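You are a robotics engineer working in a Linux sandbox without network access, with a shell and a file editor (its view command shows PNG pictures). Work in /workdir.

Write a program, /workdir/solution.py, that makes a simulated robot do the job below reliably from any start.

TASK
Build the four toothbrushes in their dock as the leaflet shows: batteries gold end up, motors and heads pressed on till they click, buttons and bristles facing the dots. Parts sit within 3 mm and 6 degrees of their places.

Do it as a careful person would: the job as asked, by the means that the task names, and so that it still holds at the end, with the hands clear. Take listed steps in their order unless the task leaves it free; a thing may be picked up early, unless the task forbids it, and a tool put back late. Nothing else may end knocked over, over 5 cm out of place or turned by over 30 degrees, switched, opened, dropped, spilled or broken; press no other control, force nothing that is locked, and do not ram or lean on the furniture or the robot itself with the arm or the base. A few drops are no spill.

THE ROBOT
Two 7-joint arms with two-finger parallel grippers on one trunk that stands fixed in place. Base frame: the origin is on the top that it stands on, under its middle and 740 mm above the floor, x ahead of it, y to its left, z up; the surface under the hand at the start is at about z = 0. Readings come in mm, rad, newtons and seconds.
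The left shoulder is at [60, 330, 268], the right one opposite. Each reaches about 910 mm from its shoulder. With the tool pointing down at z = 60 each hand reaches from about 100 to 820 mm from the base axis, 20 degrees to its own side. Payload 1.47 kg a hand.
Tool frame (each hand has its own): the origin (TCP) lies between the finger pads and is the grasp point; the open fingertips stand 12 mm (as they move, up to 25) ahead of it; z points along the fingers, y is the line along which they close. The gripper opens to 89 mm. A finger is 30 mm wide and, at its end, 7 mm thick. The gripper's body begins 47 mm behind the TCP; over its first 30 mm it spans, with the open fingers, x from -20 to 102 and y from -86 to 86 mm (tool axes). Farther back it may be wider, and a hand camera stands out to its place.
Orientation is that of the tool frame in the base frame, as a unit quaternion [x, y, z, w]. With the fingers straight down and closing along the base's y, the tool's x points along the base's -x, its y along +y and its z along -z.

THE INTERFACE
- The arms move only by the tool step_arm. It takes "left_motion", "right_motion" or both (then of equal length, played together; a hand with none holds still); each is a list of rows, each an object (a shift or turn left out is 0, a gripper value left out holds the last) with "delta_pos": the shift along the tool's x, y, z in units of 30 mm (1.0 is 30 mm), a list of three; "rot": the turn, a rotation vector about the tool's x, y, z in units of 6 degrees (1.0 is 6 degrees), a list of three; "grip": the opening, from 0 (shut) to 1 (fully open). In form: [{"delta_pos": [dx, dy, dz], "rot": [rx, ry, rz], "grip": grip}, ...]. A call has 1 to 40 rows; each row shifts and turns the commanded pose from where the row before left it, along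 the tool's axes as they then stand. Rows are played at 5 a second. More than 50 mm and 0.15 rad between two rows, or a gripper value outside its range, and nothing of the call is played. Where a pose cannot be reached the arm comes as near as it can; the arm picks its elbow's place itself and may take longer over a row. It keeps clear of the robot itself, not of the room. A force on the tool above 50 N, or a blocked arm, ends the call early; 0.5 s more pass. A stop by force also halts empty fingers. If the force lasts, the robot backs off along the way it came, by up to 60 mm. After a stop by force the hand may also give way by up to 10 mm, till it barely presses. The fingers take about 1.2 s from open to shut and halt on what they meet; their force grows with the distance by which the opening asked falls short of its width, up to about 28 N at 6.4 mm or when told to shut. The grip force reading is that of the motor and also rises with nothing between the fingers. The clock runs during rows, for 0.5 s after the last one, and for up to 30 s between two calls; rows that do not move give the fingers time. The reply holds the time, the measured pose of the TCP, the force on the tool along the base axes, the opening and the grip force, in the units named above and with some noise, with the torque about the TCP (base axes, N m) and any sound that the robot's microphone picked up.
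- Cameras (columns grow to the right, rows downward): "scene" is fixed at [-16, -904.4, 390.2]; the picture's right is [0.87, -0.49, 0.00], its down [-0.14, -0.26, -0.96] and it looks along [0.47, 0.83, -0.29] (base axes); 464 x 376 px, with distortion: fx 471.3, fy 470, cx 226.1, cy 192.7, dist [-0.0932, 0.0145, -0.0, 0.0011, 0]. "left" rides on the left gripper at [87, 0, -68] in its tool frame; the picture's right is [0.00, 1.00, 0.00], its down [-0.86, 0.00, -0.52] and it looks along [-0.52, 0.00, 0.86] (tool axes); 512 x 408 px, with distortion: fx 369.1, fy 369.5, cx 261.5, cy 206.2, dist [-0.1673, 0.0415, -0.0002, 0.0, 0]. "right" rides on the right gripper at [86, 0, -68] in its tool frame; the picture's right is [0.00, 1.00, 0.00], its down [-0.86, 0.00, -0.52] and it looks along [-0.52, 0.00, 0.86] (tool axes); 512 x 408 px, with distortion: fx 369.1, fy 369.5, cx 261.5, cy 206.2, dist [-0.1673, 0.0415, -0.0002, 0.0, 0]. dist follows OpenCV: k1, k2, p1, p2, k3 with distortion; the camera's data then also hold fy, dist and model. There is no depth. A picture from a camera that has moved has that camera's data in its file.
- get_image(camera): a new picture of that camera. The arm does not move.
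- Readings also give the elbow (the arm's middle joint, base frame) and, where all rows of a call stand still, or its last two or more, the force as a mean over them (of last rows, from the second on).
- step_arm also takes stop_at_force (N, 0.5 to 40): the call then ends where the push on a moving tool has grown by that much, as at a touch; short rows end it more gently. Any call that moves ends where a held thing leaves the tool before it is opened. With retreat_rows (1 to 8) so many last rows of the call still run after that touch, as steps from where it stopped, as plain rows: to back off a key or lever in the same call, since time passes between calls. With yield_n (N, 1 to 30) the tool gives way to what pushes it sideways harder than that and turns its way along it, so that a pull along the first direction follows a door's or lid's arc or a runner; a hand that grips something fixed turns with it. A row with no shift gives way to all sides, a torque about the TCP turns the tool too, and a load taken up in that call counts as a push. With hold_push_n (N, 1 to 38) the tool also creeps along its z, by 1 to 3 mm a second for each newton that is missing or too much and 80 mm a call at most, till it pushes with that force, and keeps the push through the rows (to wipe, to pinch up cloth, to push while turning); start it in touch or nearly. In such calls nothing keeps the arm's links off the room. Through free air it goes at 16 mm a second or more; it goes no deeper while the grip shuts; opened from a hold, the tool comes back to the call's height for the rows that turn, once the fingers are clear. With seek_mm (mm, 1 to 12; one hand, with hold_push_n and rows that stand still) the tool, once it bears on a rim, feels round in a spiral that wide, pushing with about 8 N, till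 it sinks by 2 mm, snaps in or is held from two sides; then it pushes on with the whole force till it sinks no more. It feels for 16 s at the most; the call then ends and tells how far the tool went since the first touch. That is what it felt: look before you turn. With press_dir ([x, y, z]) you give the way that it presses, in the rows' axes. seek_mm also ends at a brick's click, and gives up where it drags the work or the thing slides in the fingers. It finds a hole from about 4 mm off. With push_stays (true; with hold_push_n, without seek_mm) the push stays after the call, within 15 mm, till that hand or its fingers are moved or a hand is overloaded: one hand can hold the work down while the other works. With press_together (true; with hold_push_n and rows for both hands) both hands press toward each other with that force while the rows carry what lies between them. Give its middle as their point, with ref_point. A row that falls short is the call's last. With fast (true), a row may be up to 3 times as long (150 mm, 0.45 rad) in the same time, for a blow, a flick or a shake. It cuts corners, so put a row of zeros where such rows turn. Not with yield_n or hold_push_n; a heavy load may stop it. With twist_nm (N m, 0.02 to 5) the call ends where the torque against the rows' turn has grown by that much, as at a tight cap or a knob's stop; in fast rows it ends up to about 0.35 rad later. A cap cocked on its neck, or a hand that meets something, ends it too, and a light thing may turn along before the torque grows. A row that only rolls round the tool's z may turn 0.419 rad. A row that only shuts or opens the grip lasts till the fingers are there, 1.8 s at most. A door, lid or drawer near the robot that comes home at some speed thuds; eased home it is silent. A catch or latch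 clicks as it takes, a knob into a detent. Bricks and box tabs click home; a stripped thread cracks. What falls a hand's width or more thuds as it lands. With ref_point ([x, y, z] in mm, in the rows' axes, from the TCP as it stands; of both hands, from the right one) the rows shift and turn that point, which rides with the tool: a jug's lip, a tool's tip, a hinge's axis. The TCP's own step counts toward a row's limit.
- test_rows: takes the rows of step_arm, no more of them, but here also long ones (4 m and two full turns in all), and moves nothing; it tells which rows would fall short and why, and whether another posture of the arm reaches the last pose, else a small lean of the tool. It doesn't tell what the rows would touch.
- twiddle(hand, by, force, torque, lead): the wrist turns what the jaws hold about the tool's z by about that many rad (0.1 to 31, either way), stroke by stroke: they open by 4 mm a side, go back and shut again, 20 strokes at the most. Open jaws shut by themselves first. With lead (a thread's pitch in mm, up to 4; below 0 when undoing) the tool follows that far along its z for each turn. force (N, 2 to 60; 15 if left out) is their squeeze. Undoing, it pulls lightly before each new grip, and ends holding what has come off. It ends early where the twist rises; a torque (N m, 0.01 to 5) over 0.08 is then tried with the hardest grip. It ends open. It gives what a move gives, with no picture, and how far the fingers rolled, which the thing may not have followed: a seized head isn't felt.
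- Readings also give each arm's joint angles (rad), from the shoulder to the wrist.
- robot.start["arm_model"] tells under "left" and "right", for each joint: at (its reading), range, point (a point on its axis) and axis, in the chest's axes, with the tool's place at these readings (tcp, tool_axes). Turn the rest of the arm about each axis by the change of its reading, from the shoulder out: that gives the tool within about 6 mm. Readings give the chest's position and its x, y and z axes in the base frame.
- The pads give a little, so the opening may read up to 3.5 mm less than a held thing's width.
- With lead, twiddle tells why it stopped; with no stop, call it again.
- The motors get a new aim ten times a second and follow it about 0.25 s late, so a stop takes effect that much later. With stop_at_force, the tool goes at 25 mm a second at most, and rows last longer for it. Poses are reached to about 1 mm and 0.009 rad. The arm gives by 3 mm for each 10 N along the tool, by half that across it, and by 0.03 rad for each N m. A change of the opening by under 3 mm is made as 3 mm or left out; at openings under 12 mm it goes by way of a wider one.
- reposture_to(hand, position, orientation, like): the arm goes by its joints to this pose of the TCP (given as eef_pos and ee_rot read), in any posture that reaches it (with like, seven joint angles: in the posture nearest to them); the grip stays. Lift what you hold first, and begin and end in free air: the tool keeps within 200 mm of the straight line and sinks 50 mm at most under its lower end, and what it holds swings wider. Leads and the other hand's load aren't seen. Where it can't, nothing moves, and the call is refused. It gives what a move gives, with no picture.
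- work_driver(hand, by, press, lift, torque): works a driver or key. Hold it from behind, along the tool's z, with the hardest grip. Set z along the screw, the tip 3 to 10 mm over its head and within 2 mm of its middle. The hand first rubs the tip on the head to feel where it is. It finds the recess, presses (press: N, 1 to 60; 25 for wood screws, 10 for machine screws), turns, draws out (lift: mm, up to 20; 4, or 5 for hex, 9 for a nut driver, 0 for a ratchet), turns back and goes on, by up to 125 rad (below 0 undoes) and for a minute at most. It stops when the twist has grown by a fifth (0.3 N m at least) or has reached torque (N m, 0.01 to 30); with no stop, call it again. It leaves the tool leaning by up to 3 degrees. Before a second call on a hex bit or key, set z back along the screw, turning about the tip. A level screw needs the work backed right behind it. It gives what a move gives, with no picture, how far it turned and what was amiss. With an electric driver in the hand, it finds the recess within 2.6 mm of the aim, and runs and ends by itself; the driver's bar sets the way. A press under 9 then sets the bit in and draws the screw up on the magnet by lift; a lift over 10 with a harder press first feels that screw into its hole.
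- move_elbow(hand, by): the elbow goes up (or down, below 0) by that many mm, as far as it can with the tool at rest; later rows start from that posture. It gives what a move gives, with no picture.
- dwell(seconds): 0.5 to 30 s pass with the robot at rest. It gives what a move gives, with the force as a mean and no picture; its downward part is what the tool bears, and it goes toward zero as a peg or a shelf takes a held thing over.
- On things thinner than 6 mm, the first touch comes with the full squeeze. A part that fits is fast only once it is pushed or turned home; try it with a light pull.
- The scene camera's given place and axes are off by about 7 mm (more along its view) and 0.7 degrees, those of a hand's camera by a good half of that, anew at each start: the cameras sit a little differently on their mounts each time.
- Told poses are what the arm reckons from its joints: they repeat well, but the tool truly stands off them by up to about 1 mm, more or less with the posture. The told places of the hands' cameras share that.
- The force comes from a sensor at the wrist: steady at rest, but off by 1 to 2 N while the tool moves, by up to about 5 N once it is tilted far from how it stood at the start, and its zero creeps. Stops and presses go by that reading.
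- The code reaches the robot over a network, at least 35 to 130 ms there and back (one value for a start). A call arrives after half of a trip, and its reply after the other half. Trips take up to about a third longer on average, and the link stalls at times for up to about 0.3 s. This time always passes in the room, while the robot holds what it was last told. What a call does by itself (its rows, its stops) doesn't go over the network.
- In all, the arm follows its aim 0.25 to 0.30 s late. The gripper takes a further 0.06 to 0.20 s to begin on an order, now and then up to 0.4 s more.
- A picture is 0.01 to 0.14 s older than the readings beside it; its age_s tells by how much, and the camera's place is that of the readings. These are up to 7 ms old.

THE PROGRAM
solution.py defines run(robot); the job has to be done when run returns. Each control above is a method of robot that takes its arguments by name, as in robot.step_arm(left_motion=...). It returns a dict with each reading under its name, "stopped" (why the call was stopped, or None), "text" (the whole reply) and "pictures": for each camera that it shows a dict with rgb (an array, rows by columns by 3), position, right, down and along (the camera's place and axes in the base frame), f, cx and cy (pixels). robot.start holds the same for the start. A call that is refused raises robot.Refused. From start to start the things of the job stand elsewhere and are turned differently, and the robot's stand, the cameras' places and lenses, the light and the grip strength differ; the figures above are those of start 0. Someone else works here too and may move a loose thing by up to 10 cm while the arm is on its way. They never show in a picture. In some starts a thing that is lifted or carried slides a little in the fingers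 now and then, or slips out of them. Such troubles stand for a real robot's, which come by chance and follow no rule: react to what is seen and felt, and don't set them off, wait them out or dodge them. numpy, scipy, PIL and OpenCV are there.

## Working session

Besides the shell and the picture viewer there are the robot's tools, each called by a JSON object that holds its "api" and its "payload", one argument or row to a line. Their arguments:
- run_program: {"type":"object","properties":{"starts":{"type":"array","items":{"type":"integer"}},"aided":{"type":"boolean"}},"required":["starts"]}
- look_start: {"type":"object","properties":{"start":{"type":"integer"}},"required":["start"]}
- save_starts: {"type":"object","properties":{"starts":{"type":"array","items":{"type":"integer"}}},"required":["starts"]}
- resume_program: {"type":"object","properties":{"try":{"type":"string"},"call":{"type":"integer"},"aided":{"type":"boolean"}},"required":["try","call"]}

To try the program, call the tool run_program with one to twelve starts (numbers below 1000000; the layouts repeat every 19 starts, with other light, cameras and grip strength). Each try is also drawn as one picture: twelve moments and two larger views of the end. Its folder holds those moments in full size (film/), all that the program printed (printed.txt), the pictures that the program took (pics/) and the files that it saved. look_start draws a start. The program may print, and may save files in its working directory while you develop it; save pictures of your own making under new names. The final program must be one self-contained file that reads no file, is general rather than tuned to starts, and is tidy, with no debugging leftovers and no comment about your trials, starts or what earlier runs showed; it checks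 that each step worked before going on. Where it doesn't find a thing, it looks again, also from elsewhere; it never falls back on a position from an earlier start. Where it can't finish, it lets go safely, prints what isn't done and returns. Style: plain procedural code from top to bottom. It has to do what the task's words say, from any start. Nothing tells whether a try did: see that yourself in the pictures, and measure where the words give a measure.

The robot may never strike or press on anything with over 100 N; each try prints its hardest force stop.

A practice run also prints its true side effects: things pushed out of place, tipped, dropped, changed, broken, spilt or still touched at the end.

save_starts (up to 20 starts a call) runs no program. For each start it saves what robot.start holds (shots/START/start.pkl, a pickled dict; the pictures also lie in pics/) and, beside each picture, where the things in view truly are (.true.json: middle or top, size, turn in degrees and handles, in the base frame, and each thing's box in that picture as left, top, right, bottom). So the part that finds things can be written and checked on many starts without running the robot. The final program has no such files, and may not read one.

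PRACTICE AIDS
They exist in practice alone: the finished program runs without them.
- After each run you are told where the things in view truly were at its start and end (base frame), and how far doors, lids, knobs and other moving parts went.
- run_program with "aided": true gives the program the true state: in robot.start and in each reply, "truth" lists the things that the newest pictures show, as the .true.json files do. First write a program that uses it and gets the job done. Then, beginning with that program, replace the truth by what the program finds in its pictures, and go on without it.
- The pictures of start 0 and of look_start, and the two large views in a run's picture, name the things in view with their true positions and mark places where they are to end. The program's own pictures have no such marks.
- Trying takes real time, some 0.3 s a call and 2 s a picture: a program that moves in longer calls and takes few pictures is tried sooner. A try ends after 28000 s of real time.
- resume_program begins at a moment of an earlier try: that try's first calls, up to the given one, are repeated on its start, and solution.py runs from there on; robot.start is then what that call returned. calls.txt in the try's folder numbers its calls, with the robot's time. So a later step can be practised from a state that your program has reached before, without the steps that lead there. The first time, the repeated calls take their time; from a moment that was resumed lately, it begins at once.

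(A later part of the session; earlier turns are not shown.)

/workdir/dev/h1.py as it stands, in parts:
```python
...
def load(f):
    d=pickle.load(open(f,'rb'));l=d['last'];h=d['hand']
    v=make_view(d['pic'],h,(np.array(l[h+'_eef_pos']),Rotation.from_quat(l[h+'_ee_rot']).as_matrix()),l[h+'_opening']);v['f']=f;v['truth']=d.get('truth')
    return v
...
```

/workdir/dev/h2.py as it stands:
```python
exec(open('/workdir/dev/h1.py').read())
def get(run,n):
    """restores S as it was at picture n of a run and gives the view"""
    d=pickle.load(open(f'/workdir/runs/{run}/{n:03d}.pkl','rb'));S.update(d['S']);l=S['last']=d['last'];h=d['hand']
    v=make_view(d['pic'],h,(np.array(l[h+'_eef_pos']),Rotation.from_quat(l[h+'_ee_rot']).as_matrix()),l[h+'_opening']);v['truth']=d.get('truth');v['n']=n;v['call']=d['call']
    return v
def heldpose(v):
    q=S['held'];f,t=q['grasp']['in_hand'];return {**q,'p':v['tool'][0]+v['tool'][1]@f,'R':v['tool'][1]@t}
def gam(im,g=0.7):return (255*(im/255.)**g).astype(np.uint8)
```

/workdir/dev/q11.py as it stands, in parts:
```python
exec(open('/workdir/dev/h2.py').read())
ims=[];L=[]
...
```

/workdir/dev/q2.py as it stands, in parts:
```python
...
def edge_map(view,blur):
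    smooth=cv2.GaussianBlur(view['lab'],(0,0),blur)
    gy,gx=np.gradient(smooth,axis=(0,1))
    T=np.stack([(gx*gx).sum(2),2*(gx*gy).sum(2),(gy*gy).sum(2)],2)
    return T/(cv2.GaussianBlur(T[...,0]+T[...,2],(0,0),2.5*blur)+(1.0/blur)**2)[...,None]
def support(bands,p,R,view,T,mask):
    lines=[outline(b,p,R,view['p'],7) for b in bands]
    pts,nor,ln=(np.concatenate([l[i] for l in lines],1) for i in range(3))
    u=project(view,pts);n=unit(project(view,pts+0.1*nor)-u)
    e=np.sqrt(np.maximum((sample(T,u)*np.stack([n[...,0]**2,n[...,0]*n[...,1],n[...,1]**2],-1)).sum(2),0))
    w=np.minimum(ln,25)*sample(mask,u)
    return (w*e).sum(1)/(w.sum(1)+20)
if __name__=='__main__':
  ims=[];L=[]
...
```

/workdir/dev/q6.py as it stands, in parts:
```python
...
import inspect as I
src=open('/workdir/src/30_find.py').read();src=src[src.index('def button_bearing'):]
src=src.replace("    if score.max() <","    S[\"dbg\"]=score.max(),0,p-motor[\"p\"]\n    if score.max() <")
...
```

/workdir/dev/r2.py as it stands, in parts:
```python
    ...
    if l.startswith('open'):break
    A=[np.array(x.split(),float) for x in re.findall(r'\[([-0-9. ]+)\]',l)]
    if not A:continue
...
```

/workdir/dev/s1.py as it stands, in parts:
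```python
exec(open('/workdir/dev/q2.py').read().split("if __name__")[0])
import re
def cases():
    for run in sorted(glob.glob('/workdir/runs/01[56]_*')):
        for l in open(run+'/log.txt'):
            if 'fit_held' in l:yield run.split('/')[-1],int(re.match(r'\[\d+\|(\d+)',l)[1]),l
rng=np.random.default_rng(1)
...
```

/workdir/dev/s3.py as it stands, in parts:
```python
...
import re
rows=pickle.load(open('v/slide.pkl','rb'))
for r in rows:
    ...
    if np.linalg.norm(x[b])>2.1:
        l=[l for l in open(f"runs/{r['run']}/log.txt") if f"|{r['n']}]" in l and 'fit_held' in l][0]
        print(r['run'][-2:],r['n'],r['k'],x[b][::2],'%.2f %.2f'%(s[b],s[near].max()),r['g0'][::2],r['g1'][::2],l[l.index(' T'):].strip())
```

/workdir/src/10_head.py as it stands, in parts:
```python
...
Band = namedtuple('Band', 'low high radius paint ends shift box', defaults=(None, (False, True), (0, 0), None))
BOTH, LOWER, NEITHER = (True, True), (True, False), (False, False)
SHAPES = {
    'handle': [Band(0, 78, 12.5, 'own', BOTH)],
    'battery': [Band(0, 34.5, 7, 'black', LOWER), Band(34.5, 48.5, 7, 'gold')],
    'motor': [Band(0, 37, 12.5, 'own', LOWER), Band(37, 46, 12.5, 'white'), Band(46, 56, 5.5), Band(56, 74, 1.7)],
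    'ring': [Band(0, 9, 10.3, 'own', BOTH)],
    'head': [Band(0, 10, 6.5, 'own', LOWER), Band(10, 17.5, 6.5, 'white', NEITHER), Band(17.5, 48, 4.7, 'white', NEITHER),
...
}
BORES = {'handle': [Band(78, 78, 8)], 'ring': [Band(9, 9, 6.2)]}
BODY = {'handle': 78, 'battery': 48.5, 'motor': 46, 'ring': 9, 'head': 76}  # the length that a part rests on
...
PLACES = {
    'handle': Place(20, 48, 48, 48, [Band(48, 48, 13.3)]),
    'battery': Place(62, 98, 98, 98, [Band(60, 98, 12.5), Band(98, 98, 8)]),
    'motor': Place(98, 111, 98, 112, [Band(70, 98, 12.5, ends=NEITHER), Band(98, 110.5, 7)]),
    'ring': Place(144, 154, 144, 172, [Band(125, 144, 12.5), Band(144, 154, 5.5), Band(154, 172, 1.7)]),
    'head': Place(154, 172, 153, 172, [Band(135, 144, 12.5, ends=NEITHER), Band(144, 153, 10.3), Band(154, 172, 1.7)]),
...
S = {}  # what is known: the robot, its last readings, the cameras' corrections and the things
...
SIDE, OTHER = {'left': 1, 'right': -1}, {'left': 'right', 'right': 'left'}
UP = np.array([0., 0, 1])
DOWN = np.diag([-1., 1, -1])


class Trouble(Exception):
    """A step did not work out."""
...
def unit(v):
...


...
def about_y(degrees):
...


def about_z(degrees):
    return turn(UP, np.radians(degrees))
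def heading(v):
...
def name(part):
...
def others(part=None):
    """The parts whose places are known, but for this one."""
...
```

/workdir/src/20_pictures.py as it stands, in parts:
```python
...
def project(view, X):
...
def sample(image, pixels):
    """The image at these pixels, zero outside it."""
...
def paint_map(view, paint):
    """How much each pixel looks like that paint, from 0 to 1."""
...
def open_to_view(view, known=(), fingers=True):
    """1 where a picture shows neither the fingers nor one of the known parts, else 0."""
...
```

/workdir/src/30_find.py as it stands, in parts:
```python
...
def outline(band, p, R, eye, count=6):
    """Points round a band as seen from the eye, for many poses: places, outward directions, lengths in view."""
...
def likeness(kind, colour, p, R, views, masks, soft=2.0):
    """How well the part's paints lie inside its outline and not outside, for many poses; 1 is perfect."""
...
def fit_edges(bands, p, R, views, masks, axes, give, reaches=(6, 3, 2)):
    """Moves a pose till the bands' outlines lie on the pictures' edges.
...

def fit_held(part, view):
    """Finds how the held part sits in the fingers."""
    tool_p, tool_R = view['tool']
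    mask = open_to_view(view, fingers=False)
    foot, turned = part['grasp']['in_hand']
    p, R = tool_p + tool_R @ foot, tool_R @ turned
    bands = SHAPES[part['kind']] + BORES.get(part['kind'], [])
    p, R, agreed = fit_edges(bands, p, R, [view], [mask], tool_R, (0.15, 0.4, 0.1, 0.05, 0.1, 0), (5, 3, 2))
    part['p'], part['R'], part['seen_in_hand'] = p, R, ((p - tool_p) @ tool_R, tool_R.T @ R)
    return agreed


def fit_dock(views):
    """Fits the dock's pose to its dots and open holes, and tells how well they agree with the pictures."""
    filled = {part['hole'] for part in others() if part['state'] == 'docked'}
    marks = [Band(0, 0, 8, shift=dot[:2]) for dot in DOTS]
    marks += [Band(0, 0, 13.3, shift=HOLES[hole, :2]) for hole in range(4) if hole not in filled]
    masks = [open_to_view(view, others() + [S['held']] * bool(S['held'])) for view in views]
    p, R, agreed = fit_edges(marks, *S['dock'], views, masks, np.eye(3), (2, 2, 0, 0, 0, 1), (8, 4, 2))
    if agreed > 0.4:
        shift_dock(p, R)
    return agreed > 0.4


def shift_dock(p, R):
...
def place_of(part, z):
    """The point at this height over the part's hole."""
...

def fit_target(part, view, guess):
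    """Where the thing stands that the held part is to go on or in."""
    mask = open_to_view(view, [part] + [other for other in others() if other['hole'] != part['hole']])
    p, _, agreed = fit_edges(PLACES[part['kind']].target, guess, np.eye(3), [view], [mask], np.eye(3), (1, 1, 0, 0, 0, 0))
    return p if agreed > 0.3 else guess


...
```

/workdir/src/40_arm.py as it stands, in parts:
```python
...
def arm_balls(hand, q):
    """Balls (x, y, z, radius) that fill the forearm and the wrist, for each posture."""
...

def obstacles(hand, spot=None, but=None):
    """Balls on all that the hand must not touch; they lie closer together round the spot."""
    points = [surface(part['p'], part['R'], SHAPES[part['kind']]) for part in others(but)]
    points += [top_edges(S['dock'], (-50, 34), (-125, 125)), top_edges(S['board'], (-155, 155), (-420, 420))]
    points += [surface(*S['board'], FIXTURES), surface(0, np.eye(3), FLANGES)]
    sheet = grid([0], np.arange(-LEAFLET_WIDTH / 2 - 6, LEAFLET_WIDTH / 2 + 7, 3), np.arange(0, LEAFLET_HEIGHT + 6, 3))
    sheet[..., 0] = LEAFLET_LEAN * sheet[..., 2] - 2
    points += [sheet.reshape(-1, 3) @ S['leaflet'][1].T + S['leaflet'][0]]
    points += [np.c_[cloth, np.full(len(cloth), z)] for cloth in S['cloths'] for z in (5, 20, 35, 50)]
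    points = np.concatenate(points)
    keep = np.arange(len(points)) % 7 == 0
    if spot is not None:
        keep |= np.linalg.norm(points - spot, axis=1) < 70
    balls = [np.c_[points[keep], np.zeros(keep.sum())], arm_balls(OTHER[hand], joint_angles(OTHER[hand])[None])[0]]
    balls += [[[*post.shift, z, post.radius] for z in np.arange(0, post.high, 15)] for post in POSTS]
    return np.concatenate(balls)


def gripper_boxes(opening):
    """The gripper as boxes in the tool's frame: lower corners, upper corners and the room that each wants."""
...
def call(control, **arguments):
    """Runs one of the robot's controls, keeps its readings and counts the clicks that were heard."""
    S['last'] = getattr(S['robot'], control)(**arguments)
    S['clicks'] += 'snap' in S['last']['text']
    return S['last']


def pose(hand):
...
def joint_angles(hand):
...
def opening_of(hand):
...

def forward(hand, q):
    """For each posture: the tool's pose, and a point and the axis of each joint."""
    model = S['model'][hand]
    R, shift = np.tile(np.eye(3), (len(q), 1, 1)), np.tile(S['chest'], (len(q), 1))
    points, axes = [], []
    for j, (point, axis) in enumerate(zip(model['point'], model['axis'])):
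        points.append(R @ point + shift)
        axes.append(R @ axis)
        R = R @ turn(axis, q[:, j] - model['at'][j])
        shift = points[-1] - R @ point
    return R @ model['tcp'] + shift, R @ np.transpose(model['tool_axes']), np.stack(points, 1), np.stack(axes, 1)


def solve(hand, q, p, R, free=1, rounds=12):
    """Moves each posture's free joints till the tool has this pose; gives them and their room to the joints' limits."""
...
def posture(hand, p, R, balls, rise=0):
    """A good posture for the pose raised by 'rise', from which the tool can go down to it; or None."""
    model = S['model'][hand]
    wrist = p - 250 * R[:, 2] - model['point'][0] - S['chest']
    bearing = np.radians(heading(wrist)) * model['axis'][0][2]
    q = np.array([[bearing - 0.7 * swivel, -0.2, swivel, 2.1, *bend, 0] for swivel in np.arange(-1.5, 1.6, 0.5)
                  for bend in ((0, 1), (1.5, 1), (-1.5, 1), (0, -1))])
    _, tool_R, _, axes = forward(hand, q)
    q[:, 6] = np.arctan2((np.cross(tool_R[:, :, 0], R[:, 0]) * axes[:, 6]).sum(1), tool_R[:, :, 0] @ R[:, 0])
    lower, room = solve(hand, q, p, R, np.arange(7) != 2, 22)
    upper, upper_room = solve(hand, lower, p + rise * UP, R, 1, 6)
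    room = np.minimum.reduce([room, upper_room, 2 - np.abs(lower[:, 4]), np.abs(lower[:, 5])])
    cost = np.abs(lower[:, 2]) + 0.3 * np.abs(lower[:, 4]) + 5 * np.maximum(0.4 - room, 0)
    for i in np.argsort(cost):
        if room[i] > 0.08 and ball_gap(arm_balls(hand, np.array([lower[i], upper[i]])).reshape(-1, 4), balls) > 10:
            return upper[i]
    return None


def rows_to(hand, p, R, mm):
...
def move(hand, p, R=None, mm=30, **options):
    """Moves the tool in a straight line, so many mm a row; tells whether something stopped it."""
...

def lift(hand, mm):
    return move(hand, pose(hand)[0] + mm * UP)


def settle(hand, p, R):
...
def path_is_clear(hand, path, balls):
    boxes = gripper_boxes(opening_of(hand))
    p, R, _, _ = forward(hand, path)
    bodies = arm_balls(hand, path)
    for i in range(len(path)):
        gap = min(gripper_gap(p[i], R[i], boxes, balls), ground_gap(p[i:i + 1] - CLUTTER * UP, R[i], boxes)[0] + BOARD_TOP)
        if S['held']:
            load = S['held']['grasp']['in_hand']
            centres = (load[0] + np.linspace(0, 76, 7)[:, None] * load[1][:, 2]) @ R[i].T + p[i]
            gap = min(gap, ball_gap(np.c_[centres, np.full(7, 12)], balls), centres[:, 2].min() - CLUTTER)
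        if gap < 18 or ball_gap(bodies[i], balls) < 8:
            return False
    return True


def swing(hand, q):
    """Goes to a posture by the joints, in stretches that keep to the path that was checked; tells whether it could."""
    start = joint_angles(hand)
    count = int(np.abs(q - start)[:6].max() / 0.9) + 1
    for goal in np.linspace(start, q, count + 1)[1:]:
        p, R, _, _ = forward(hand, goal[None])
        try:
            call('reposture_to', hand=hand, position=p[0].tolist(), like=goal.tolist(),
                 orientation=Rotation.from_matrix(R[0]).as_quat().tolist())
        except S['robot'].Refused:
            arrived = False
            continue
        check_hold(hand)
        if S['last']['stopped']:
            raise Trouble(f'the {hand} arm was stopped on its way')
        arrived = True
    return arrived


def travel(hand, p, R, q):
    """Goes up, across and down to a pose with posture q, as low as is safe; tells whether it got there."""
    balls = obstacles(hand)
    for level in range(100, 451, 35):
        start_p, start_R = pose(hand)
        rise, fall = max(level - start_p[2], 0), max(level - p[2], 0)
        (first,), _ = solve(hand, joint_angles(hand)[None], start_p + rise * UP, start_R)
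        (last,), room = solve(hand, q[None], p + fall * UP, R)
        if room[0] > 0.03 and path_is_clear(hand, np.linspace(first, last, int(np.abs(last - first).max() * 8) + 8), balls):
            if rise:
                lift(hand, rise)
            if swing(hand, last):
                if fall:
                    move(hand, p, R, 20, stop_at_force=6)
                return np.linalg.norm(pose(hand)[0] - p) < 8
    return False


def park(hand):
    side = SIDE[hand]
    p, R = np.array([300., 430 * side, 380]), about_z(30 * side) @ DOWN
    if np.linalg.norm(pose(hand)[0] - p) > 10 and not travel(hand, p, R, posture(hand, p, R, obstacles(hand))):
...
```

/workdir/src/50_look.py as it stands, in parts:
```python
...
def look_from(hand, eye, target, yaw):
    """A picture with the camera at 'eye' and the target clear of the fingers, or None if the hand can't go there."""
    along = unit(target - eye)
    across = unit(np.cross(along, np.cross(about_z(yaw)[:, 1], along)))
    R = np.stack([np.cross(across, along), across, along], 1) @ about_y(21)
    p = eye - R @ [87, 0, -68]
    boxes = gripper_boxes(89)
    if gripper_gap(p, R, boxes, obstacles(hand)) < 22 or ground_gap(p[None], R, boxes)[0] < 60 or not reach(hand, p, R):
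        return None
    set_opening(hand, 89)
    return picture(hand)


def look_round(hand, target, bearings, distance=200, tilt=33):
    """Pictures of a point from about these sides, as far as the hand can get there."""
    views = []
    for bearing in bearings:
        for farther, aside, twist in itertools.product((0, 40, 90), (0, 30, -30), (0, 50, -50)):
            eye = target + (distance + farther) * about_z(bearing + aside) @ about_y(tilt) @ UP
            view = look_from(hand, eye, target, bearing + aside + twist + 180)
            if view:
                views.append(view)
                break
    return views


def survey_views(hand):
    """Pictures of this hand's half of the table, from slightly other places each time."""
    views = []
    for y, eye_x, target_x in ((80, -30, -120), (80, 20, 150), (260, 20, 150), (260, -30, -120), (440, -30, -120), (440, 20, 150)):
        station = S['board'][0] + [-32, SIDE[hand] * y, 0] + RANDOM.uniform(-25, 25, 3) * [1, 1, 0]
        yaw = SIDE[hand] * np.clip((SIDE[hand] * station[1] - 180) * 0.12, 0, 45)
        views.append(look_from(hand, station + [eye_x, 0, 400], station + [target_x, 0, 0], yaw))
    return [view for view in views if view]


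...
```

View /workdir/v/a.png

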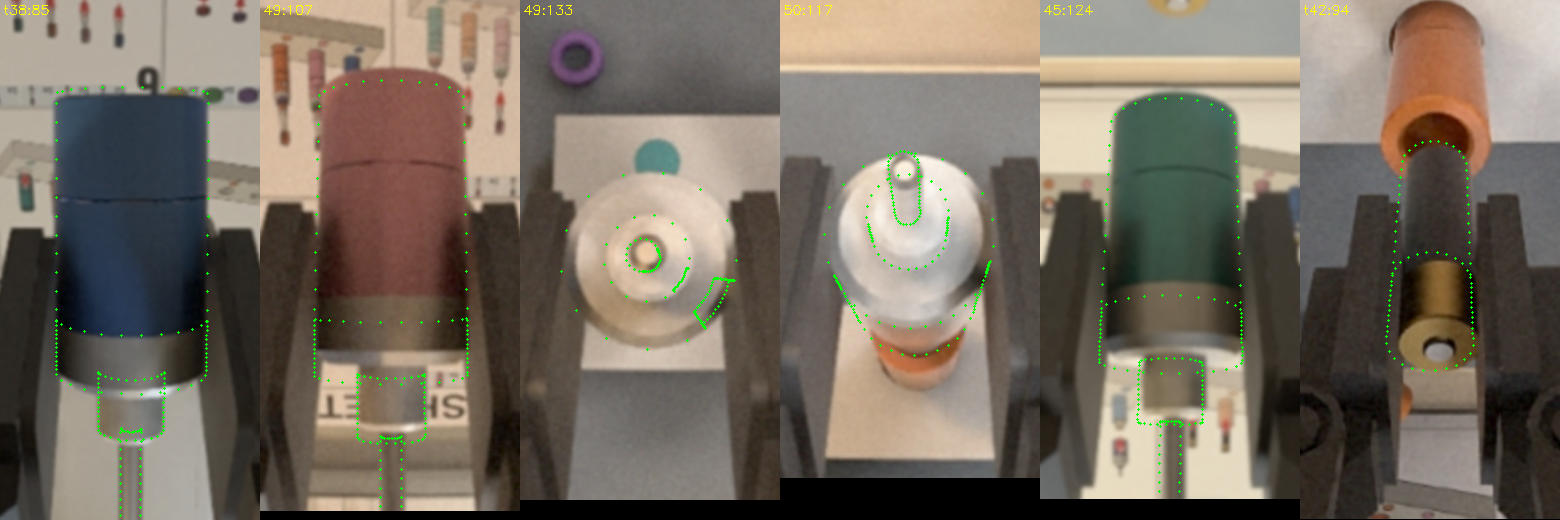

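```bash
cd /workdir && export OMP_NUM_THREADS=1 OPENBLAS_NUM_THREADS=1; cat > dev/s4.py <<'EOF'
exec(open('/workdir/dev/h2.py').read())
import re
rows={(r['run'],r['n']):r for r in pickle.load(open('v/slide.pkl','rb'))}
for f in sorted(glob.glob('/workdir/runs/01[56]*/log.txt')):
    run=f.split('/')[-2];cur=None
    for l in open(f):
        if '> insert' in l:cur=dict(k=l.split()[-1],st=[])
        elif cur and 'fit_held' in l:cur['n']=int(re.match(r'\[\d+\|(\d+)',l)[1]);cur['T']=l[l.index(' T'):].strip()
        elif cur and 'fit_target' in l:cur['t']=np.array(re.findall(r'\[([-0-9. ]+)\]',l)[-1].split(),float)
        elif cur and '  stop' in l:cur['st'].append(np.array(re.findall(r'\[([-0-9., ]+)\]',l)[0].split(','),float))
        elif cur and 'TROUBLE' in l:cur=None
        elif cur and 'let_go' in l:
            if cur['k'] in('motor','handle') and 'n' in cur:
                v=get(run,cur['n']);R=v['tool'][1];q=S['held'];lean=np.degrees(np.arcsin(R[2,0]))
                if abs(lean)>10:
                    fin=np.array(re.findall(r'\[([-0-9. ]+)\]',l)[-1].split(),float);F=about_z(heading(R[:,0]))
                    r=rows[run,cur['n']];s=r['e1.2']+r['l']/2;b=r['x'][np.argmax(s*(np.linalg.norm(r['x'],axis=1)<7))]
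                    print(run[-2:],cur['n'],cur['k'],'lean %.0f yaw %.0f'%(lean,heading(R[:,0])),'stops',len(cur['st']),'fin-target',((fin-cur['t'])@F)[:2].round(1),'target-dock',((cur['t']-place_of(q,0))@F)[:2].round(1),'vision',((R@b)@F)[::2].round(1),cur['T'][:34],'z',np.array([a[2] for a in cur['st']])[[0,-1]]-cur['st'][0][2] if cur['st'] else '')
            cur=None
EOF
python3 dev/s4.py
```

```text
38 86 motor lean -59 yaw -180 stops 1 fin-target [-1.8 -0.7] target-dock [0.  1.2] vision [-1.9  1.2] T[-1.4  0.8  1.7] tilt 2 yaw 169.0 z [0. 0.]
38 108 motor lean -60 yaw 165 stops 7 fin-target [-1.7 -1.2] target-dock [1.9 0.6] vision [-2.6 -1.5] T? vs 0 z [  0.  -10.9]
38 156 motor lean -60 yaw 180 stops 0 fin-target [ 0.3 -0.2] target-dock [-0.   0.2] vision [-2.2 -0.1] T[-0.5  0.3  1.5] tilt 1 yaw 170.0 z 
40 86 motor lean -60 yaw -180 stops 5 fin-target [-1.4 -0.4] target-dock [0.9 0.2] vision [-0.4 -1.4] T[-2.   0.1 -0.6] tilt 1 yaw -169. z [  0.  -10.9]
40 99 motor lean -59 yaw 180 stops 1 fin-target [-0.6  0.2] target-dock [ 0.1 -0.3] vision [-1.4  0.4] T[-1.1  0.1  1.1] tilt 0 yaw 158.0 z [0. 0.]
40 111 motor lean -43 yaw 180 stops 10 fin-target [-2.6 -0.3] target-dock [1.3 0.3] vision [-0.6 -2.1] T? vs 0 z [  0.  -10.9]
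40 129 motor lean -60 yaw 165 stops 1 fin-target [ 0.6 -0.9] target-dock [ 0.2 -0.5] vision [-2.2 -0.1] T? vs 0 z [0. 0.]
42 73 handle lean -46 yaw -180 stops 1 fin-target [-0.9  2. ] target-dock [ 0.4 -0. ] vision [-2.9 -2.8] T[ 1.2 -0.1 -1.9] tilt 1 yaw 56.0  z [0. 0.]
42 108 motor lean -58 yaw -180 stops 0 fin-target [-0.2  1.4] target-dock [-0.5 -1. ] vision [-2.8  0.6] T[0.8 0.2 2. ] tilt 2 yaw -169.0 v z 
45 86 motor lean -59 yaw 180 stops 7 fin-target [-1.1  0.9] target-dock [-0.6  1.5] vision [-2.7  0.7] T[-1.1  0.4  1.6] tilt 1 yaw -169. z [ 0.  -0.2]
45 99 motor lean -59 yaw -180 stops 0 fin-target [-0.5  0.2] target-dock [-0.9  1.3] vision [-2.2 -0.2] T[-0.7  0.1  0.6] tilt 1 yaw -169. z 
45 112 motor lean -59 yaw 165 stops 7 fin-target [-1.   0.2] target-dock [-0.8 -0. ] vision [-1.7 -1. ] T? vs 0 z [0.  0.1]
45 125 motor lean -30 yaw -180 stops 13 fin-target [-2.7  0.2] target-dock [ 0.5 -0.5] vision [-2.9 -3. ] T? vs 0 z [0.  0.1]
49 108 motor lean -46 yaw -180 stops 1 fin-target [ 0.2 -0.3] target-dock [0.9 0.2] vision [-5.  -3.5] T[-1.3 -0.3 -1.9] tilt 5 yaw 169.0 z [0. 0.]
49 121 motor lean -59 yaw -179 stops 0 fin-target [-0.2 -0.3] target-dock [-0.1  0.2] vision [-4.1  1.1] T? vs 1 z 
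49 134 motor lean 44 yaw -180 stops 0 fin-target [0.9 0.3] target-dock [-0. -0.] vision [0.  4.2] T? vs 0 z 
49 149 motor lean -59 yaw 180 stops 0 fin-target [-0.8 -0.2] target-dock [ 0.4 -1.3] vision [-1.7 -1. ] T[-1.2 -0.1 -0.5] tilt 2 yaw -11.0 z 
50 87 motor lean -59 yaw -179 stops 0 fin-target [-0.6  0.8] target-dock [0.  0.4] vision [-1.9  1.2] T[-0.2  0.3  1.6] tilt 1 yaw -169. z 
50 105 motor lean -60 yaw -179 stops 0 fin-target [-0.9 -0.5] target-dock [0.2 0.4] vision [-1.4  0.4] T[-0.7 -0.3  1.3] tilt 0 yaw 168.0 z 
50 118 motor lean 58 yaw -180 stops 1 fin-target [-0.9  0.6] target-dock [ 0.6 -0.2] vision [-2.7  5.2] T? vs 0 z [0. 0.]
50 130 motor lean -59 yaw -150 stops 1 fin-target [-0.6  0.4] target-dock [ 1.  -0.3] vision [-2.2 -0.2] T? vs 0 z [0. 0.]
```

```bash
cd /workdir && export OMP_NUM_THREADS=1 OPENBLAS_NUM_THREADS=1; cat > dev/s5.py <<'EOF'
exec(open('/workdir/dev/q2.py').read().split("if __name__")[0])
import re
from scipy.optimize import minimize
rows=pickle.load(open('v/slide.pkl','rb'))
D=[]
for r in rows:
    if r['k']!='motor' or r['g1'][0]<0.6 or (r['run'][-2:],r['n']) in(('49',107),('49',108)):continue
    v=get(r['run'],r['n']);q=heldpose(v);tp,tR=v['tool'];mask=open_to_view(v,fingers=False)
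    p,R,_=fit_edges(SHAPES['motor'],q['p'],q['R'],[v],[mask],tR,(0.15,0.4,0.1,0.05,0.1,0),(5,3,2))
    p=p+0.6*unit(tR[:,0]*[1,1,0])
    D.append((v,p,R,edge_map(v,1.5),mask))
print(len(D))
zs=np.arange(-3,3.1,0.25)
def bands(a):return [Band(a[0],a[1],a[2],'own',LOWER),Band(a[1],a[3],a[4],'white'),Band(46,a[5],a[6]),Band(56,74,1.7)]
def f(a):
    B=bands(a);return -np.mean([support(B,p+zs[:,None]*UP,np.tile(R,(len(zs),1,1)),v,T,m).max() for v,p,R,T,m in D[::2]])
a=np.array([0,37,12.5,46,12.5,56,5.5]);print(f(a))
for it in range(2):
    for i in range(1,7):
        c=[a+np.eye(7)[i]*d for d in np.arange(-2,2.1,0.25)*(0.4 if i in(2,4,6) else 1)];s=[f(x) for x in c];a=c[np.argmin(s)]
    print(a,min(s))
EOF
time python3 dev/s5.py; python3 - <<'EOF'
import json,glob
for t in json.load(open(glob.glob('/workdir/shots/0/pics/*scene.true.json')[0])):
    if isinstance(t,dict):print({k:t[k] for k in t if k in('name','size')})
EOF
```

```text
33
-1.0052502713939888
[ 0.   36.   12.4  44.   12.4  54.75  5.6 ] -1.1738249614935623
[ 0.   36.   12.4  44.   12.3  54.75  5.5 ] -1.1741307358269595
real	0m7.497s
user	0m7.178s
sys	0m0.337s
```

```bash
cd /workdir && python3 - <<'EOF'
import glob,re,collections
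import numpy as np
C=collections.defaultdict(list);Dk=collections.Counter()
for f in sorted(glob.glob('/workdir/runs/01[56]*/log.txt')):
    for l in open(f):
        if '> insert' in l:k=l.split()[-1]
        if 'fit_dock' in l:Dk[k,l.split()[-1]]+=1
        if ' seated ' in l:
            w=l.replace('[',' ').replace(']',' ').split();C[w[3]].append([float(x) for x in w[4:9]])
for k in C:
    A=np.array(C[k]);print(k,len(A),'min',A.min(0),'med',np.median(A,0),'max',A.max(0))
print(Dk)
EOF
grep -B7 -A9 "slipped" runs/016_start42/log.txt | grep -v REFUSED | cut -c1-170 | head -50;  grep -B4 -A6 "slipped" runs/016_start49/log.txt | grep -v REFUSED | cut -c1-170 | head -14
```

```text
handle 28 min [-0.3  -0.5  -1.7   0.55  0.19] med [-0.1  -0.1  -1.    0.81  0.24] max [ 0.2   0.8  -0.1   0.94  0.32]
battery 28 min [-0.2  -0.9  -2.1   0.55  0.  ] med [ 0.   -0.1  -0.95  0.67  0.06] max [0.1  0.7  0.1  0.91 0.12]
motor 21 min [-0.8  -1.4  -1.    0.33 -0.03] med [ 0.1   0.   -0.4   0.74  0.27] max [0.4  1.3  3.3  0.85 0.38]
ring 13 min [-0.4  -0.3  -2.7   0.78  0.  ] med [ 0.    0.2  -0.8   0.91  0.17] max [0.2  0.9  0.9  0.95 0.23]
head 12 min [-0.1  -0.6  -1.5   0.23  0.24] med [0.1   0.3   0.    0.515 0.295] max [0.3  0.6  0.8  0.61 0.34]
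Counter({('handle', 'True'): 30, ('battery', 'True'): 28, ('motor', 'False'): 17, ('ring', 'True'): 13, ('head', 'True'): 12, ('motor', 'True'): 4})
[156|34]   bore_shows pink handle (view,view,view) (blue handle,gold battery,blue motor,yellow ring) -> 0.00 
[162|35]   refine pink handle (view) 1 -> None score 0.56 mid [477.8  56.5  51. ] tilt 0 head 0 T[ 0.2 -1.5  0. ] tilt 0 yaw -11.0
[162|35]   shows pink handle (view) -> 0.47 
[167|35]  pick pink handle -> (left,True) in_hand [ 0.   0.  71.4] axis [  0.    0.  -57.3] cost 0.0 R(yaw 0.0 pitch 0.0) op 25.0
[167|35]  > insert left pink handle
[169|35]     stop [331.9, -97.9, 205.7] [0.1, -0.1, -0.3] stopped (left hand): the held thing left the tool; the commanded pose is now the measured one ['heard: thud']
[169|35]     OPENING 25.0 -> 0.0 18.9
[169|35]   TROUBLE insert the pink handle slipped out of the fingers
[169|35]  TROUBLE install the pink handle slipped out of the fingers
[169|35] > install orange handle
[169|35]  > inspect orange handle
[179|38]   refine orange handle (view,view,view) -> None score 0.73 mid [351.7  65.   51. ] tilt 0 head 0 T[ 0.3 -1.  -0. ] tilt 0 yaw 165.0
[179|38]   bore_shows orange handle (view,view,view) (blue handle,gold battery,blue motor,yellow ring) -> 0.98 
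[179|38]   bore_shows orange handle (view,view,view) (blue handle,gold battery,blue motor,yellow ring) -> 0.00 
[185|39]   refine orange handle (view) 1 -> None score 0.73 mid [352.7  65.6  51. ] tilt 0 head 0 T[-0.7 -1.6 -0. ] tilt 0 yaw 165.0
[185|39]   shows orange handle (view) -> 0.53 
[189|39]  pick orange handle -> (left,True) in_hand [ 0.   0.  70.8] axis [  0.    0.  -57.3] cost 0.0 R(yaw 0.0 pitch 0.0) op 25.0
[189|39]  > insert left orange handle
--
[684|115]   button_bearing blue motor view -> 179.49  T[-0.1 -2.2  0. ] tilt 0 yaw -90.0
[685|115] > install pink motor
[685|115]  > inspect pink motor
[698|118]   refine pink motor (view,view,view) -> None score 0.50 mid [ 457.3 -577.7   12.5] tilt 84 head 69 T[-0.3 -1.3  2. ] tilt 84 yaw -17.0
[705|119]   refine pink motor (view) 1 -> None score 0.50 mid [ 456.5 -577.2   12.5] tilt 84 head 69 T[ 0.5 -1.7  1.9] tilt 84 yaw -17.0
[705|119]   shows pink motor (view) -> 0.46 
[709|119]     stop [459.7, -569.3, 77.2] [0.0, -1.0, 0.2] stopped in row 5 (right hand): the held thing left the tool; the commanded pose is now the measured one []
[709|119]   TROUBLE pick the pink motor slipped out of the fingers
[709|119]  TROUBLE install the pink motor slipped out of the fingers
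[709|119] > install orange motor
[709|119]  > inspect orange motor
[723|122]   refine orange motor (view,view,view) -> None score 0.65 mid [ 509.7 -195.    23.1] tilt 90 head -142 T?
[732|123]   refine orange motor (view) 1 -> None score 0.65 mid [ 508.2 -193.4   22.6] tilt 88 head -141 T?
[732|123]   shows orange motor (view) -> 0.40 
[740|123]  pick orange motor -> (right,True) in_hand [-31.   -0.   40.1] axis [ 49.5   0.  -28.9] cost 6.5 R(yaw 38.0 pitch -30.0) op 24.3
[740|123]  > insert right orange motor
[192|42]   bore_shows orange handle (view,view,view) (blue handle,gold battery,blue motor,yellow ring) -> 0.00 
[198|43]   refine orange handle (view) 1 -> None score 0.69 mid [449.2 249.9  50.9] tilt 0 head 0 T[-0.2 -0.9  0.1] tilt 0 yaw -87.0
[198|43]   shows orange handle (view) -> 0.45 
[206|43]     stop [448.6, 249.7, 132.7] [-0.3, 0.5, -0.5] stopped in row 5 (left hand): the held thing left the tool; the commanded pose is now the measured one []
[206|43]   TROUBLE pick the orange handle slipped out of the fingers
[206|43]  TROUBLE install the orange handle slipped out of the fingers
[206|43] > install teal handle
[206|43]  > inspect teal handle
[217|46]   refine teal handle (view,view,view) -> None score 0.56 mid [298.1 212.4  50.9] tilt 0 head 0 T[ 0.9 -0.4  0.1] tilt 0 yaw 180.0
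[217|46]   bore_shows teal handle (view,view,view) (blue handle,gold battery,blue motor,yellow ring) -> 0.98 
[217|46]   bore_shows teal handle (view,view,view) (blue handle,gold battery,blue motor,yellow ring) -> 0.00 
[223|47]   refine teal handle (view) 1 -> None score 0.56 mid [298.1 212.7  50.9] tilt 0 head 0 T[ 0.9 -0.7  0.1] tilt 0 yaw 180.0
```

```bash
cd /workdir && export OMP_NUM_THREADS=1 OPENBLAS_NUM_THREADS=1; python3 - <<'EOF'
import re
def sub(f,a,b,n=1):
    s=open(f).read();assert s.count(a)>=1,(f,a);open(f,'w').write(s.replace(a,b) if n==0 else s.replace(a,b,n))
sub('src/10_head.py',"[Band(0, 37, 12.5, 'own', LOWER), Band(37, 46, 12.5, 'white'), Band(46, 56, 5.5), Band(56, 74, 1.7)]",
 "[Band(0, 36.3, 12.4, 'own', LOWER), Band(36.3, 44.4, 12.4, 'white'), Band(46, 55, 5.5), Band(55, 74, 1.7)]")
sub('src/10_head.py',"BORES = {'handle': [Band(78, 78, 8)], 'ring': [Band(9, 9, 6.2)]}",
 "BORES = {'handle': [Band(78, 78, 8)], 'ring': [Band(9, 9, 6.2)], 'battery': [Band(50, 50, 2.6)]}")
s=open('src/30_find.py').read()
a=s.index('def fit_held');b=s.index('def fit_dock')
s=s[:a]+'''def on_edges(bands, p, R, view, mask):
    """How much of the bands' outline lies on edges of the picture that run the same way, for many poses."""
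    dy, dx = np.gradient(cv2.GaussianBlur(view['lab'], (0, 0), 1.3), axis=(0, 1))
    slopes = np.stack([(dx * dx).sum(2), 2 * (dx * dy).sum(2), (dy * dy).sum(2)], 2)
    slopes /= cv2.GaussianBlur(slopes[..., 0] + slopes[..., 2], (0, 0), 3.3)[..., None] + 0.6
    lines = [outline(band, p, R, view['p'], 7) for band in bands]
    points, normal, length = (np.concatenate(column, 1) for column in zip(*lines))
    pixels = project(view, points)
    across = unit(project(view, points + 0.1 * normal) - pixels)
    strength = np.sqrt(np.maximum((sample(slopes, pixels) * across[..., [0, 0, 1]] * across[..., [0, 1, 1]]).sum(2), 0))
    weight = np.minimum(length, 25) * sample(mask, pixels)
    return (weight * strength).sum(1) / (weight.sum(1) + 20)


def fit_held(part, view):
    """Finds how the held part sits in the fingers, where it may have slid downward since it was last seen."""
    (tool_p, tool_R), grasp = view['tool'], part['grasp']
    bands, mask = SHAPES[part['kind']] + BORES.get(part['kind'], []), open_to_view(view, fingers=False)

    def fitted(foot):
        return fit_edges(bands, tool_p + tool_R @ foot, tool_R @ turned, [view], [mask], tool_R,
                         (0.15, 0.4, 0.1, 0.05, 0.1, 0), (5, 3, 2))[:2]

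    foot, turned = grasp['in_hand']
    p, R = fitted(foot)
    downs = unit(np.linspace(grasp['down'], -tool_R[2], 13) * [1, 0, 1])
    slides = np.unique((np.arange(0, 40)[:, None, None] * downs).round().reshape(-1, 3), axis=0) / 2
    lengths, poses = np.linalg.norm(slides, axis=1), (p + slides @ tool_R.T, np.tile(R, (len(slides), 1, 1)))
    scores = on_edges(bands, *poses, view, mask) + likeness(part['kind'], part['colour'], *poses, [view], [mask], 1) / 2
    best = np.argmax(scores - 0.006 * lengths - 0.05 * (lengths > 1.2))
    if lengths[best] > 1.2:
        grasp['in_hand'] = (foot + slides[best], turned)
        p, R = fitted(foot + slides[best])
    grasp.update(down=-tool_R[2], seen=((p - tool_p) @ tool_R, tool_R.T @ R))
    part.update(p=p, R=R)


'''+s[b:]
open('src/30_find.py','w').write(s)
EOF
cat > dev/s6.py <<'EOF'
exec(open('/workdir/dev/h2.py').read())
import re,collections
rng=np.random.default_rng(1);E=collections.defaultdict(list)
for r in pickle.load(open('v/slide.pkl','rb'))[::1]:
    v=get(r['run'],r['n']);q=S['held'];g=q['grasp'];f0,t=g['in_hand'];g['down']=r['g0']
    fit_held(q,v);d=g['in_hand'][0]-f0;ref=g['in_hand'][0]
    if d.any():print(r['run'][-2:],r['n'],r['k'],d[::2],end=' | ')
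    s=rng.uniform(3,12)*unit((r['g0']+(r['g1']-r['g0'])*rng.uniform())*[1,0,1])
    g.update(in_hand=(ref-s,t),down=r['g0']);fit_held(q,v);e=g['in_hand'][0]-ref;ax=t[:,2]
    E[r['k']].append((abs(e@ax),np.linalg.norm(np.cross(e,ax)),r['run'][-2:]+':%d'%r['n']))
print()
for k in E:
    A=np.array([e[:2] for e in E[k]]);print(k,'axial',np.percentile(A[:,0],[50,90,100]).round(1),'lateral',np.percentile(A[:,1],[50,90,100]).round(1),[e[2] for e in E[k] if e[0]>4 or e[1]>3])
EOF
time python3 dev/s6.py
```

```text
38 65 battery [ 0.  11.5] | 42 29 handle [0.  1.5] | 42 30 handle [0.  1.5] | 42 72 handle [-0.5  3.5] | 42 73 handle [0.5 3.5] | 42 79 battery [0. 3.] | 42 80 battery [0. 3.] | 42 94 battery [ 0.  11.5] | 45 72 battery [ 0.  11.5] | 45 125 motor [0.  2.5] | 45 151 ring [0. 2.] | 45 152 ring [0.  2.5] | 49 38 handle [0.  2.5] | 49 68 handle [ 0. 10.] | 49 69 handle [ 0.  10.5] | 49 107 motor [0.5 3.5] | 49 108 motor [0. 4.] | 49 133 motor [-2.   3.5] | 50 51 handle [0. 7.] | 50 52 handle [0. 7.] | 50 58 battery [-1.  3.] | 50 59 battery [-1.  3.] | 50 86 motor [3.5 4. ] | 
handle axial [0.5 1.5 9.7] lateral [0.  0.  1.5] ['45:50']
battery axial [0.6 1.2 2.7] lateral [0.  0.1 0.2] []
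motor axial [ 0.7  2.1 10.1] lateral [0.5 1.4 3.1] ['42:124', '49:133', '50:86', '50:117', '50:118']
ring axial [0.6 1.6 2.2] lateral [0.  0.2 4.6] ['49:159']
head axial [0.4 1.5 2.3] lateral [0. 0. 0.] []
real	0m20.635s
user	0m18.695s
sys	0m2.015s
```

```bash
cd /workdir && export OMP_NUM_THREADS=1 OPENBLAS_NUM_THREADS=1; python3 - <<'EOF'
s=open('src/30_find.py').read()
a=s.index('def fit_held')
s=s[:a]+'''def painted(part, p, R, view, lowest=0):
    """How much of the part's side shows its own colour toward the camera, from this far up; for many poses."""
    band = SHAPES[part['kind']][part['kind'] == 'battery']
    axis = R[:, None, :, 2]
    X = p[:, None] + axis * np.linspace(max(band.low, lowest), band.high, 14)[1:-1, None]
    facing = unit(np.cross(axis, np.cross(view['p'] - X, axis)))
    pixels = project(view, np.concatenate([X + band.radius * unit(facing + k * np.cross(axis, facing)) for k in (-0.5, 0, 0.5)], 1))
    return sample(paint_map(view, part['colour']), pixels).mean(1)


'''+s[a:]
s=s.replace("likeness(part['kind'], part['colour'], *poses, [view], [mask], 1) / 2","likeness(part['kind'], part['colour'], *poses, [view], [mask], 1) / 2\n    scores += painted(part, *poses, view) * S.get('w',0.5)")
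open('src/30_find.py','w').write(s)
EOF
sed -i 's/^rng=/S["w"]=float(sys.argv[1]);rng=/' dev/s6.py; python3 dev/s6.py 0.4 & python3 dev/s6.py 0.8 > v/o.txt; wait; cat v/o.txt
```

```text
42 29 handle [0.  1.5] | 42 30 handle [0.  1.5] | 42 72 handle [-0.5  3.5] | 42 73 handle [0.5 3.5] | 42 79 battery [0. 3.] | 42 80 battery [0. 3.] | 45 125 motor [0.5 2. ] | 45 151 ring [0. 2.] | 45 152 ring [0. 2.] | 49 38 handle [0.  2.5] | 49 68 handle [ 0. 10.] | 49 69 handle [ 0.  10.5] | 49 107 motor [0.5 3.5] | 49 108 motor [0. 4.] | 49 133 motor [-2.   3.5] | 49 159 ring [-4.5  4. ] | 50 51 handle [0. 7.] | 50 52 handle [0. 7.] | 50 58 battery [-1.  3.] | 50 59 battery [-1.  3.] | 50 118 motor [-16.    9.5] | 
handle axial [0.5 1.5 9.7] lateral [0.  0.  1.5] ['45:50']
battery axial [0.7 1.8 2.7] lateral [0.  0.1 0.2] []
motor axial [ 0.7  1.7 10.2] lateral [0.5 1.3 2. ] ['42:124', '49:133', '50:118']
ring axial [0.7 1.4 2.2] lateral [0.  0.2 1.3] []
head axial [0.5 1.7 2.3] lateral [0. 0. 0.] []
42 29 handle [0.  1.5] | 42 30 handle [0.  1.5] | 42 72 handle [-0.5  3.5] | 42 73 handle [0.5 3.5] | 42 79 battery [0. 3.] | 42 80 battery [0. 3.] | 45 125 motor [0.5 2. ] | 45 151 ring [0. 2.] | 45 152 ring [0. 2.] | 49 38 handle [0.  2.5] | 49 68 handle [ 0. 10.] | 49 69 handle [ 0.  10.5] | 49 107 motor [0.5 3.5] | 49 108 motor [0. 4.] | 49 133 motor [-2.   3.5] | 49 159 ring [-4.5  4. ] | 50 51 handle [0. 7.] | 50 52 handle [0. 7.] | 50 58 battery [-1.  3.] | 50 59 battery [-1.  3.] | 50 117 motor [-16.    9.5] | 50 118 motor [-16.    9.5] | 
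handle axial [0.5 1.6 9.7] lateral [0.  0.  1.5] ['45:36', '45:50']
battery axial [0.7 1.8 9.7] lateral [0.  0.1 0.2] ['41:63']
motor axial [ 0.7  2.1 10.2] lateral [0.5 1.4 2. ] ['42:124', '49:133', '50:117', '50:118']
ring axial [0.6 1.2 2.2] lateral [0.  0.2 1.3] []
head axial [0.5 1.9 2.3] lateral [0. 0. 0.] []
```

```bash
cd /workdir && python3 - <<'EOF'
def sub(f,a,b):
    s=open(f).read();assert s.count(a)==1,(f,a,s.count(a));open(f,'w').write(s.replace(a,b))
def cut(f,a,b,new):
    s=open(f).read();i=s.index(a);j=s.index(b,i) if b else len(s);open(f,'w').write(s[:i]+new+s[j:])
sub('src/30_find.py',"S.get('w',0.5)","0.4")
sub('src/10_head.py',"DOWN = np.diag([-1., 1, -1])\n","DOWN = np.diag([-1., 1, -1])\nEYE = np.array([87., 0, -68])  # a hand's camera in its tool's frame\n")
F='src/40_arm.py'
sub(F,'''def obstacles(hand, spot=None, but=None):''','''def whole_arm(hand):
    """Balls that fill this arm as it stands, from the shoulder to the fingers."""
    q = joint_angles(hand)[None]
    (p,), (R,), (joints,), _ = forward(hand, q)
    centres = np.r_[np.linspace(joints[1], joints[3], 7), np.array([[0, 0, -20], [0, 0, -70], [0, 0, -120], EYE]) @ R.T + p]
    return np.r_[arm_balls(hand, q)[0], np.c_[centres, np.full(len(centres), 55)]]


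def obstacles(hand, spot=None, but=None):''')
sub(F,"arm_balls(OTHER[hand], joint_angles(OTHER[hand])[None])[0]]","whole_arm(OTHER[hand])]")
sub(F,'''keeps its readings and counts the clicks that were heard."""
    S['last'] = getattr(S['robot'], control)(**arguments)
    S['clicks'] += 'snap' in S['last']['text']
''','''keeps its readings and notes a click of the part at work."""
    S['last'] = getattr(S['robot'], control)(**arguments)
    if 'snap' in S['last']['text']:
        S['at_work']['clicked'] = True
''')
sub(F,"np.abs(lower[:, 5])])","np.abs(lower[:, 5]), lower[:, 1] + 1.3])")
sub(F,"        if S['held']:\n            load","        if holds(hand):\n            load")
sub(F,'''def forward(hand, q):''','''def holds(hand):
    return S['held'] is not None and S['held']['hand'] == hand


def forward(hand, q):''')
cut(F,'def swing(',None,'''def swing(hand, q):
    """Goes to a posture by the joints, in stretches that keep to the path that was checked."""
    start = joint_angles(hand)
    for goal in np.linspace(start, q, int(np.abs(q - start)[:6].max() / 0.9) + 2)[1:]:
        points, frames, _, _ = forward(hand, np.linspace(joint_angles(hand), goal, 7)[1:])
        try:
            call('reposture_to', hand=hand, position=points[-1].tolist(), like=goal.tolist(),
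                 orientation=Rotation.from_matrix(frames[-1]).as_quat().tolist())
        except S['robot'].Refused:
            for p, R in zip(points, frames):
                if move(hand, p, R):
                    break
        check_hold()
        if S['last']['stopped']:
            raise Trouble(f'the {hand} arm was stopped on its way')


def travel(hand, p, R, rise=0):
    """Goes up, across and down to 'rise' above a pose, as low as is safe; tells whether it got there."""
    balls = obstacles(hand)
    q, (start_p, start_R) = posture(hand, p, R, balls, rise), pose(hand)
    if q is None:
        return False
    p = p + rise * UP
    for level in range(100, 451, 35):
        up, down = max(level - start_p[2], 0), max(level - p[2], 0)
        (first,), _ = solve(hand, joint_angles(hand)[None], start_p + up * UP, start_R)
        (last,), room = solve(hand, q[None], p + down * UP, R)
        if room[0] > 0.03 and path_is_clear(hand, np.linspace(first, last, int(np.abs(last - first).max() * 8) + 8), balls):
            if up:
                lift(hand, up)
            swing(hand, last)
            if down and np.linalg.norm(pose(hand)[0] - p - down * UP) < 12:
                move(hand, p, R, 20, stop_at_force=6)
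                check_hold()
            return np.linalg.norm(pose(hand)[0] - p) < 8
    return False


def park(hand):
    """Takes an arm out of the way, to its own side."""
    p, R = np.array([260., 560 * SIDE[hand], 380]), about_z(45 * SIDE[hand]) @ DOWN
    for _ in range(3):
        if np.linalg.norm(pose(hand)[0] - p) < 10 or travel(hand, p, R):
            return
        start = pose(hand)[0]
        move(hand, start + 50 * UP + 25 * unit((p - start) * [1, 1, 0]), stop_at_force=6)
    raise Trouble(f'the {hand} arm finds no way back')


def reach(hand, p, R, rise=0):
    """Takes the tool to 'rise' above a pose, if it can go on from there to the pose; tells whether it did."""
    park(OTHER[hand])
    if not travel(hand, p, R, rise):
        return False
    return not rise or 'every row is in reach' in S['robot'].test_rows(**{hand + '_motion': rows_to(hand, p, R, 30)})['text']


def check_hold():
    """Notices when the held part has left the fingers."""
    part = S['held']
    if part and opening_of(part['hand']) < part['grasp']['width'] - 4:
        part['state'], S['held'] = 'lost', None
        raise Trouble(f'the {name(part)} slipped out of the fingers')


''')
sub(F,'''def lift(hand, mm):
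    return move(hand, pose(hand)[0] + mm * UP)
''','''def lift(hand, mm):
    move(hand, pose(hand)[0] + mm * UP)
    check_hold()
''')
F='src/50_look.py'
sub(F,"p = eye - R @ [87, 0, -68]","p = eye - R @ EYE")
sub(F,"    boxes = gripper_boxes(89)\n    if gripper_gap","    boxes = gripper_boxes(89)\n    park(OTHER[hand])\n    if gripper_gap")
cut(F,'def look_round','def survey_views','''def look_round(hand, target, bearings, distance=200, tilt=33):
    """Pictures of a point from about these sides, as far as this hand, or else the other one, can get there."""
    views = []
    for bearing in bearings:
        for farther, aside, twist in itertools.product((0, 40, 90), (0, 30, -30), (0, 50, -50)):
            eye = target + (distance + farther) * about_z(bearing + aside) @ about_y(tilt) @ UP
            view = look_from(hand, eye, target, bearing + aside + twist + 180)
            if view:
                views.append(view)
                break
    return views


''')
EOF
sed -n 1,12p src/50_look.py | head -3; python3 - <<'EOF'
import glob,re
print(open('/workdir/runs/016_start40/printed.txt').read()[:300])
EOF
```

```text
# ---------------------------------------------------------------- looking

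def picture(hand):
there is no way to grip the green ring
there is no way to grip the green ring
there is no way to grip the green ring
there is no way to grip the green ring
there is no way to grip the green ring
there is no way to grip the green ring
there is no way to grip the green ring
there is no way to grip the
```

```bash
cd /workdir && export OMP_NUM_THREADS=1 OPENBLAS_NUM_THREADS=1; cat > dev/s7.py <<'EOF'
exec(open('/workdir/dev/h2.py').read())
import re,collections
rng=np.random.default_rng(1);E=collections.defaultdict(list)
for r in pickle.load(open('v/slide.pkl','rb')):
    v=get(r['run'],r['n']);q=S['held'];g=q['grasp'];g['down']=r['g0'];fit_held(q,v)
    if q['p'][2]<PLACES[q['kind']].top+20:continue
    mask=open_to_view(v,[q]+[o for o in others() if o['hole']!=q['hole']]);out=[]
    for k in range(6):
        d=(k>0)*rng.uniform(15,100)*about_z(rng.uniform(0,360))[0]
        out.append(fit_edges(PLACES[q['kind']].target,place_of(q,0)+d,np.eye(3),[v],[mask],np.eye(3),(1,1,0,0,0,0))[2])
    d0=S['dock'];P=[dict(o) for o in S['parts']];neg=0
    for k in range(4):
        S['parts']=[dict(o) for o in P];S['dock']=d0;shift_dock(d0[0]+rng.uniform(12,100)*about_z(rng.uniform(0,360))[0],d0[1]);neg+=fit_dock([v])
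    E[q['kind']].append([out[0],max(out[1:]),neg])
for k in E:
    A=np.array(E[k]);print(k,'pos',np.sort(A[:,0])[:8],'neg',np.sort(A[:,1])[-6:],'dock false',A[:,2].sum(),4*len(A))
EOF
python3 dev/s7.py
```

```text
handle pos [0.57 0.81 0.87 0.95 0.96 1.   1.   1.  ] neg [0.12 0.12 0.13 0.15 0.16 0.16] dock false 1.0 120
battery pos [0.54 0.58 0.59 0.6  0.6  0.61 0.61 0.62] neg [0.1  0.1  0.11 0.11 0.16 0.16] dock false 1.0 112
motor pos [0.   0.   0.   0.33 0.35 0.38 0.42 0.45] neg [0.28 0.28 0.32 0.37 0.38 0.42] dock false 0.0 92
ring pos [0.   0.   0.38 0.43 0.44 0.46 0.46 0.47] neg [0.1  0.11 0.11 0.12 0.12 0.23] dock false 1.0 60
head pos [0.56 0.59 0.68 0.71 0.72 0.72 0.76 0.77] neg [0.11 0.11 0.11 0.15 0.16 0.16] dock false 0.0 48
```

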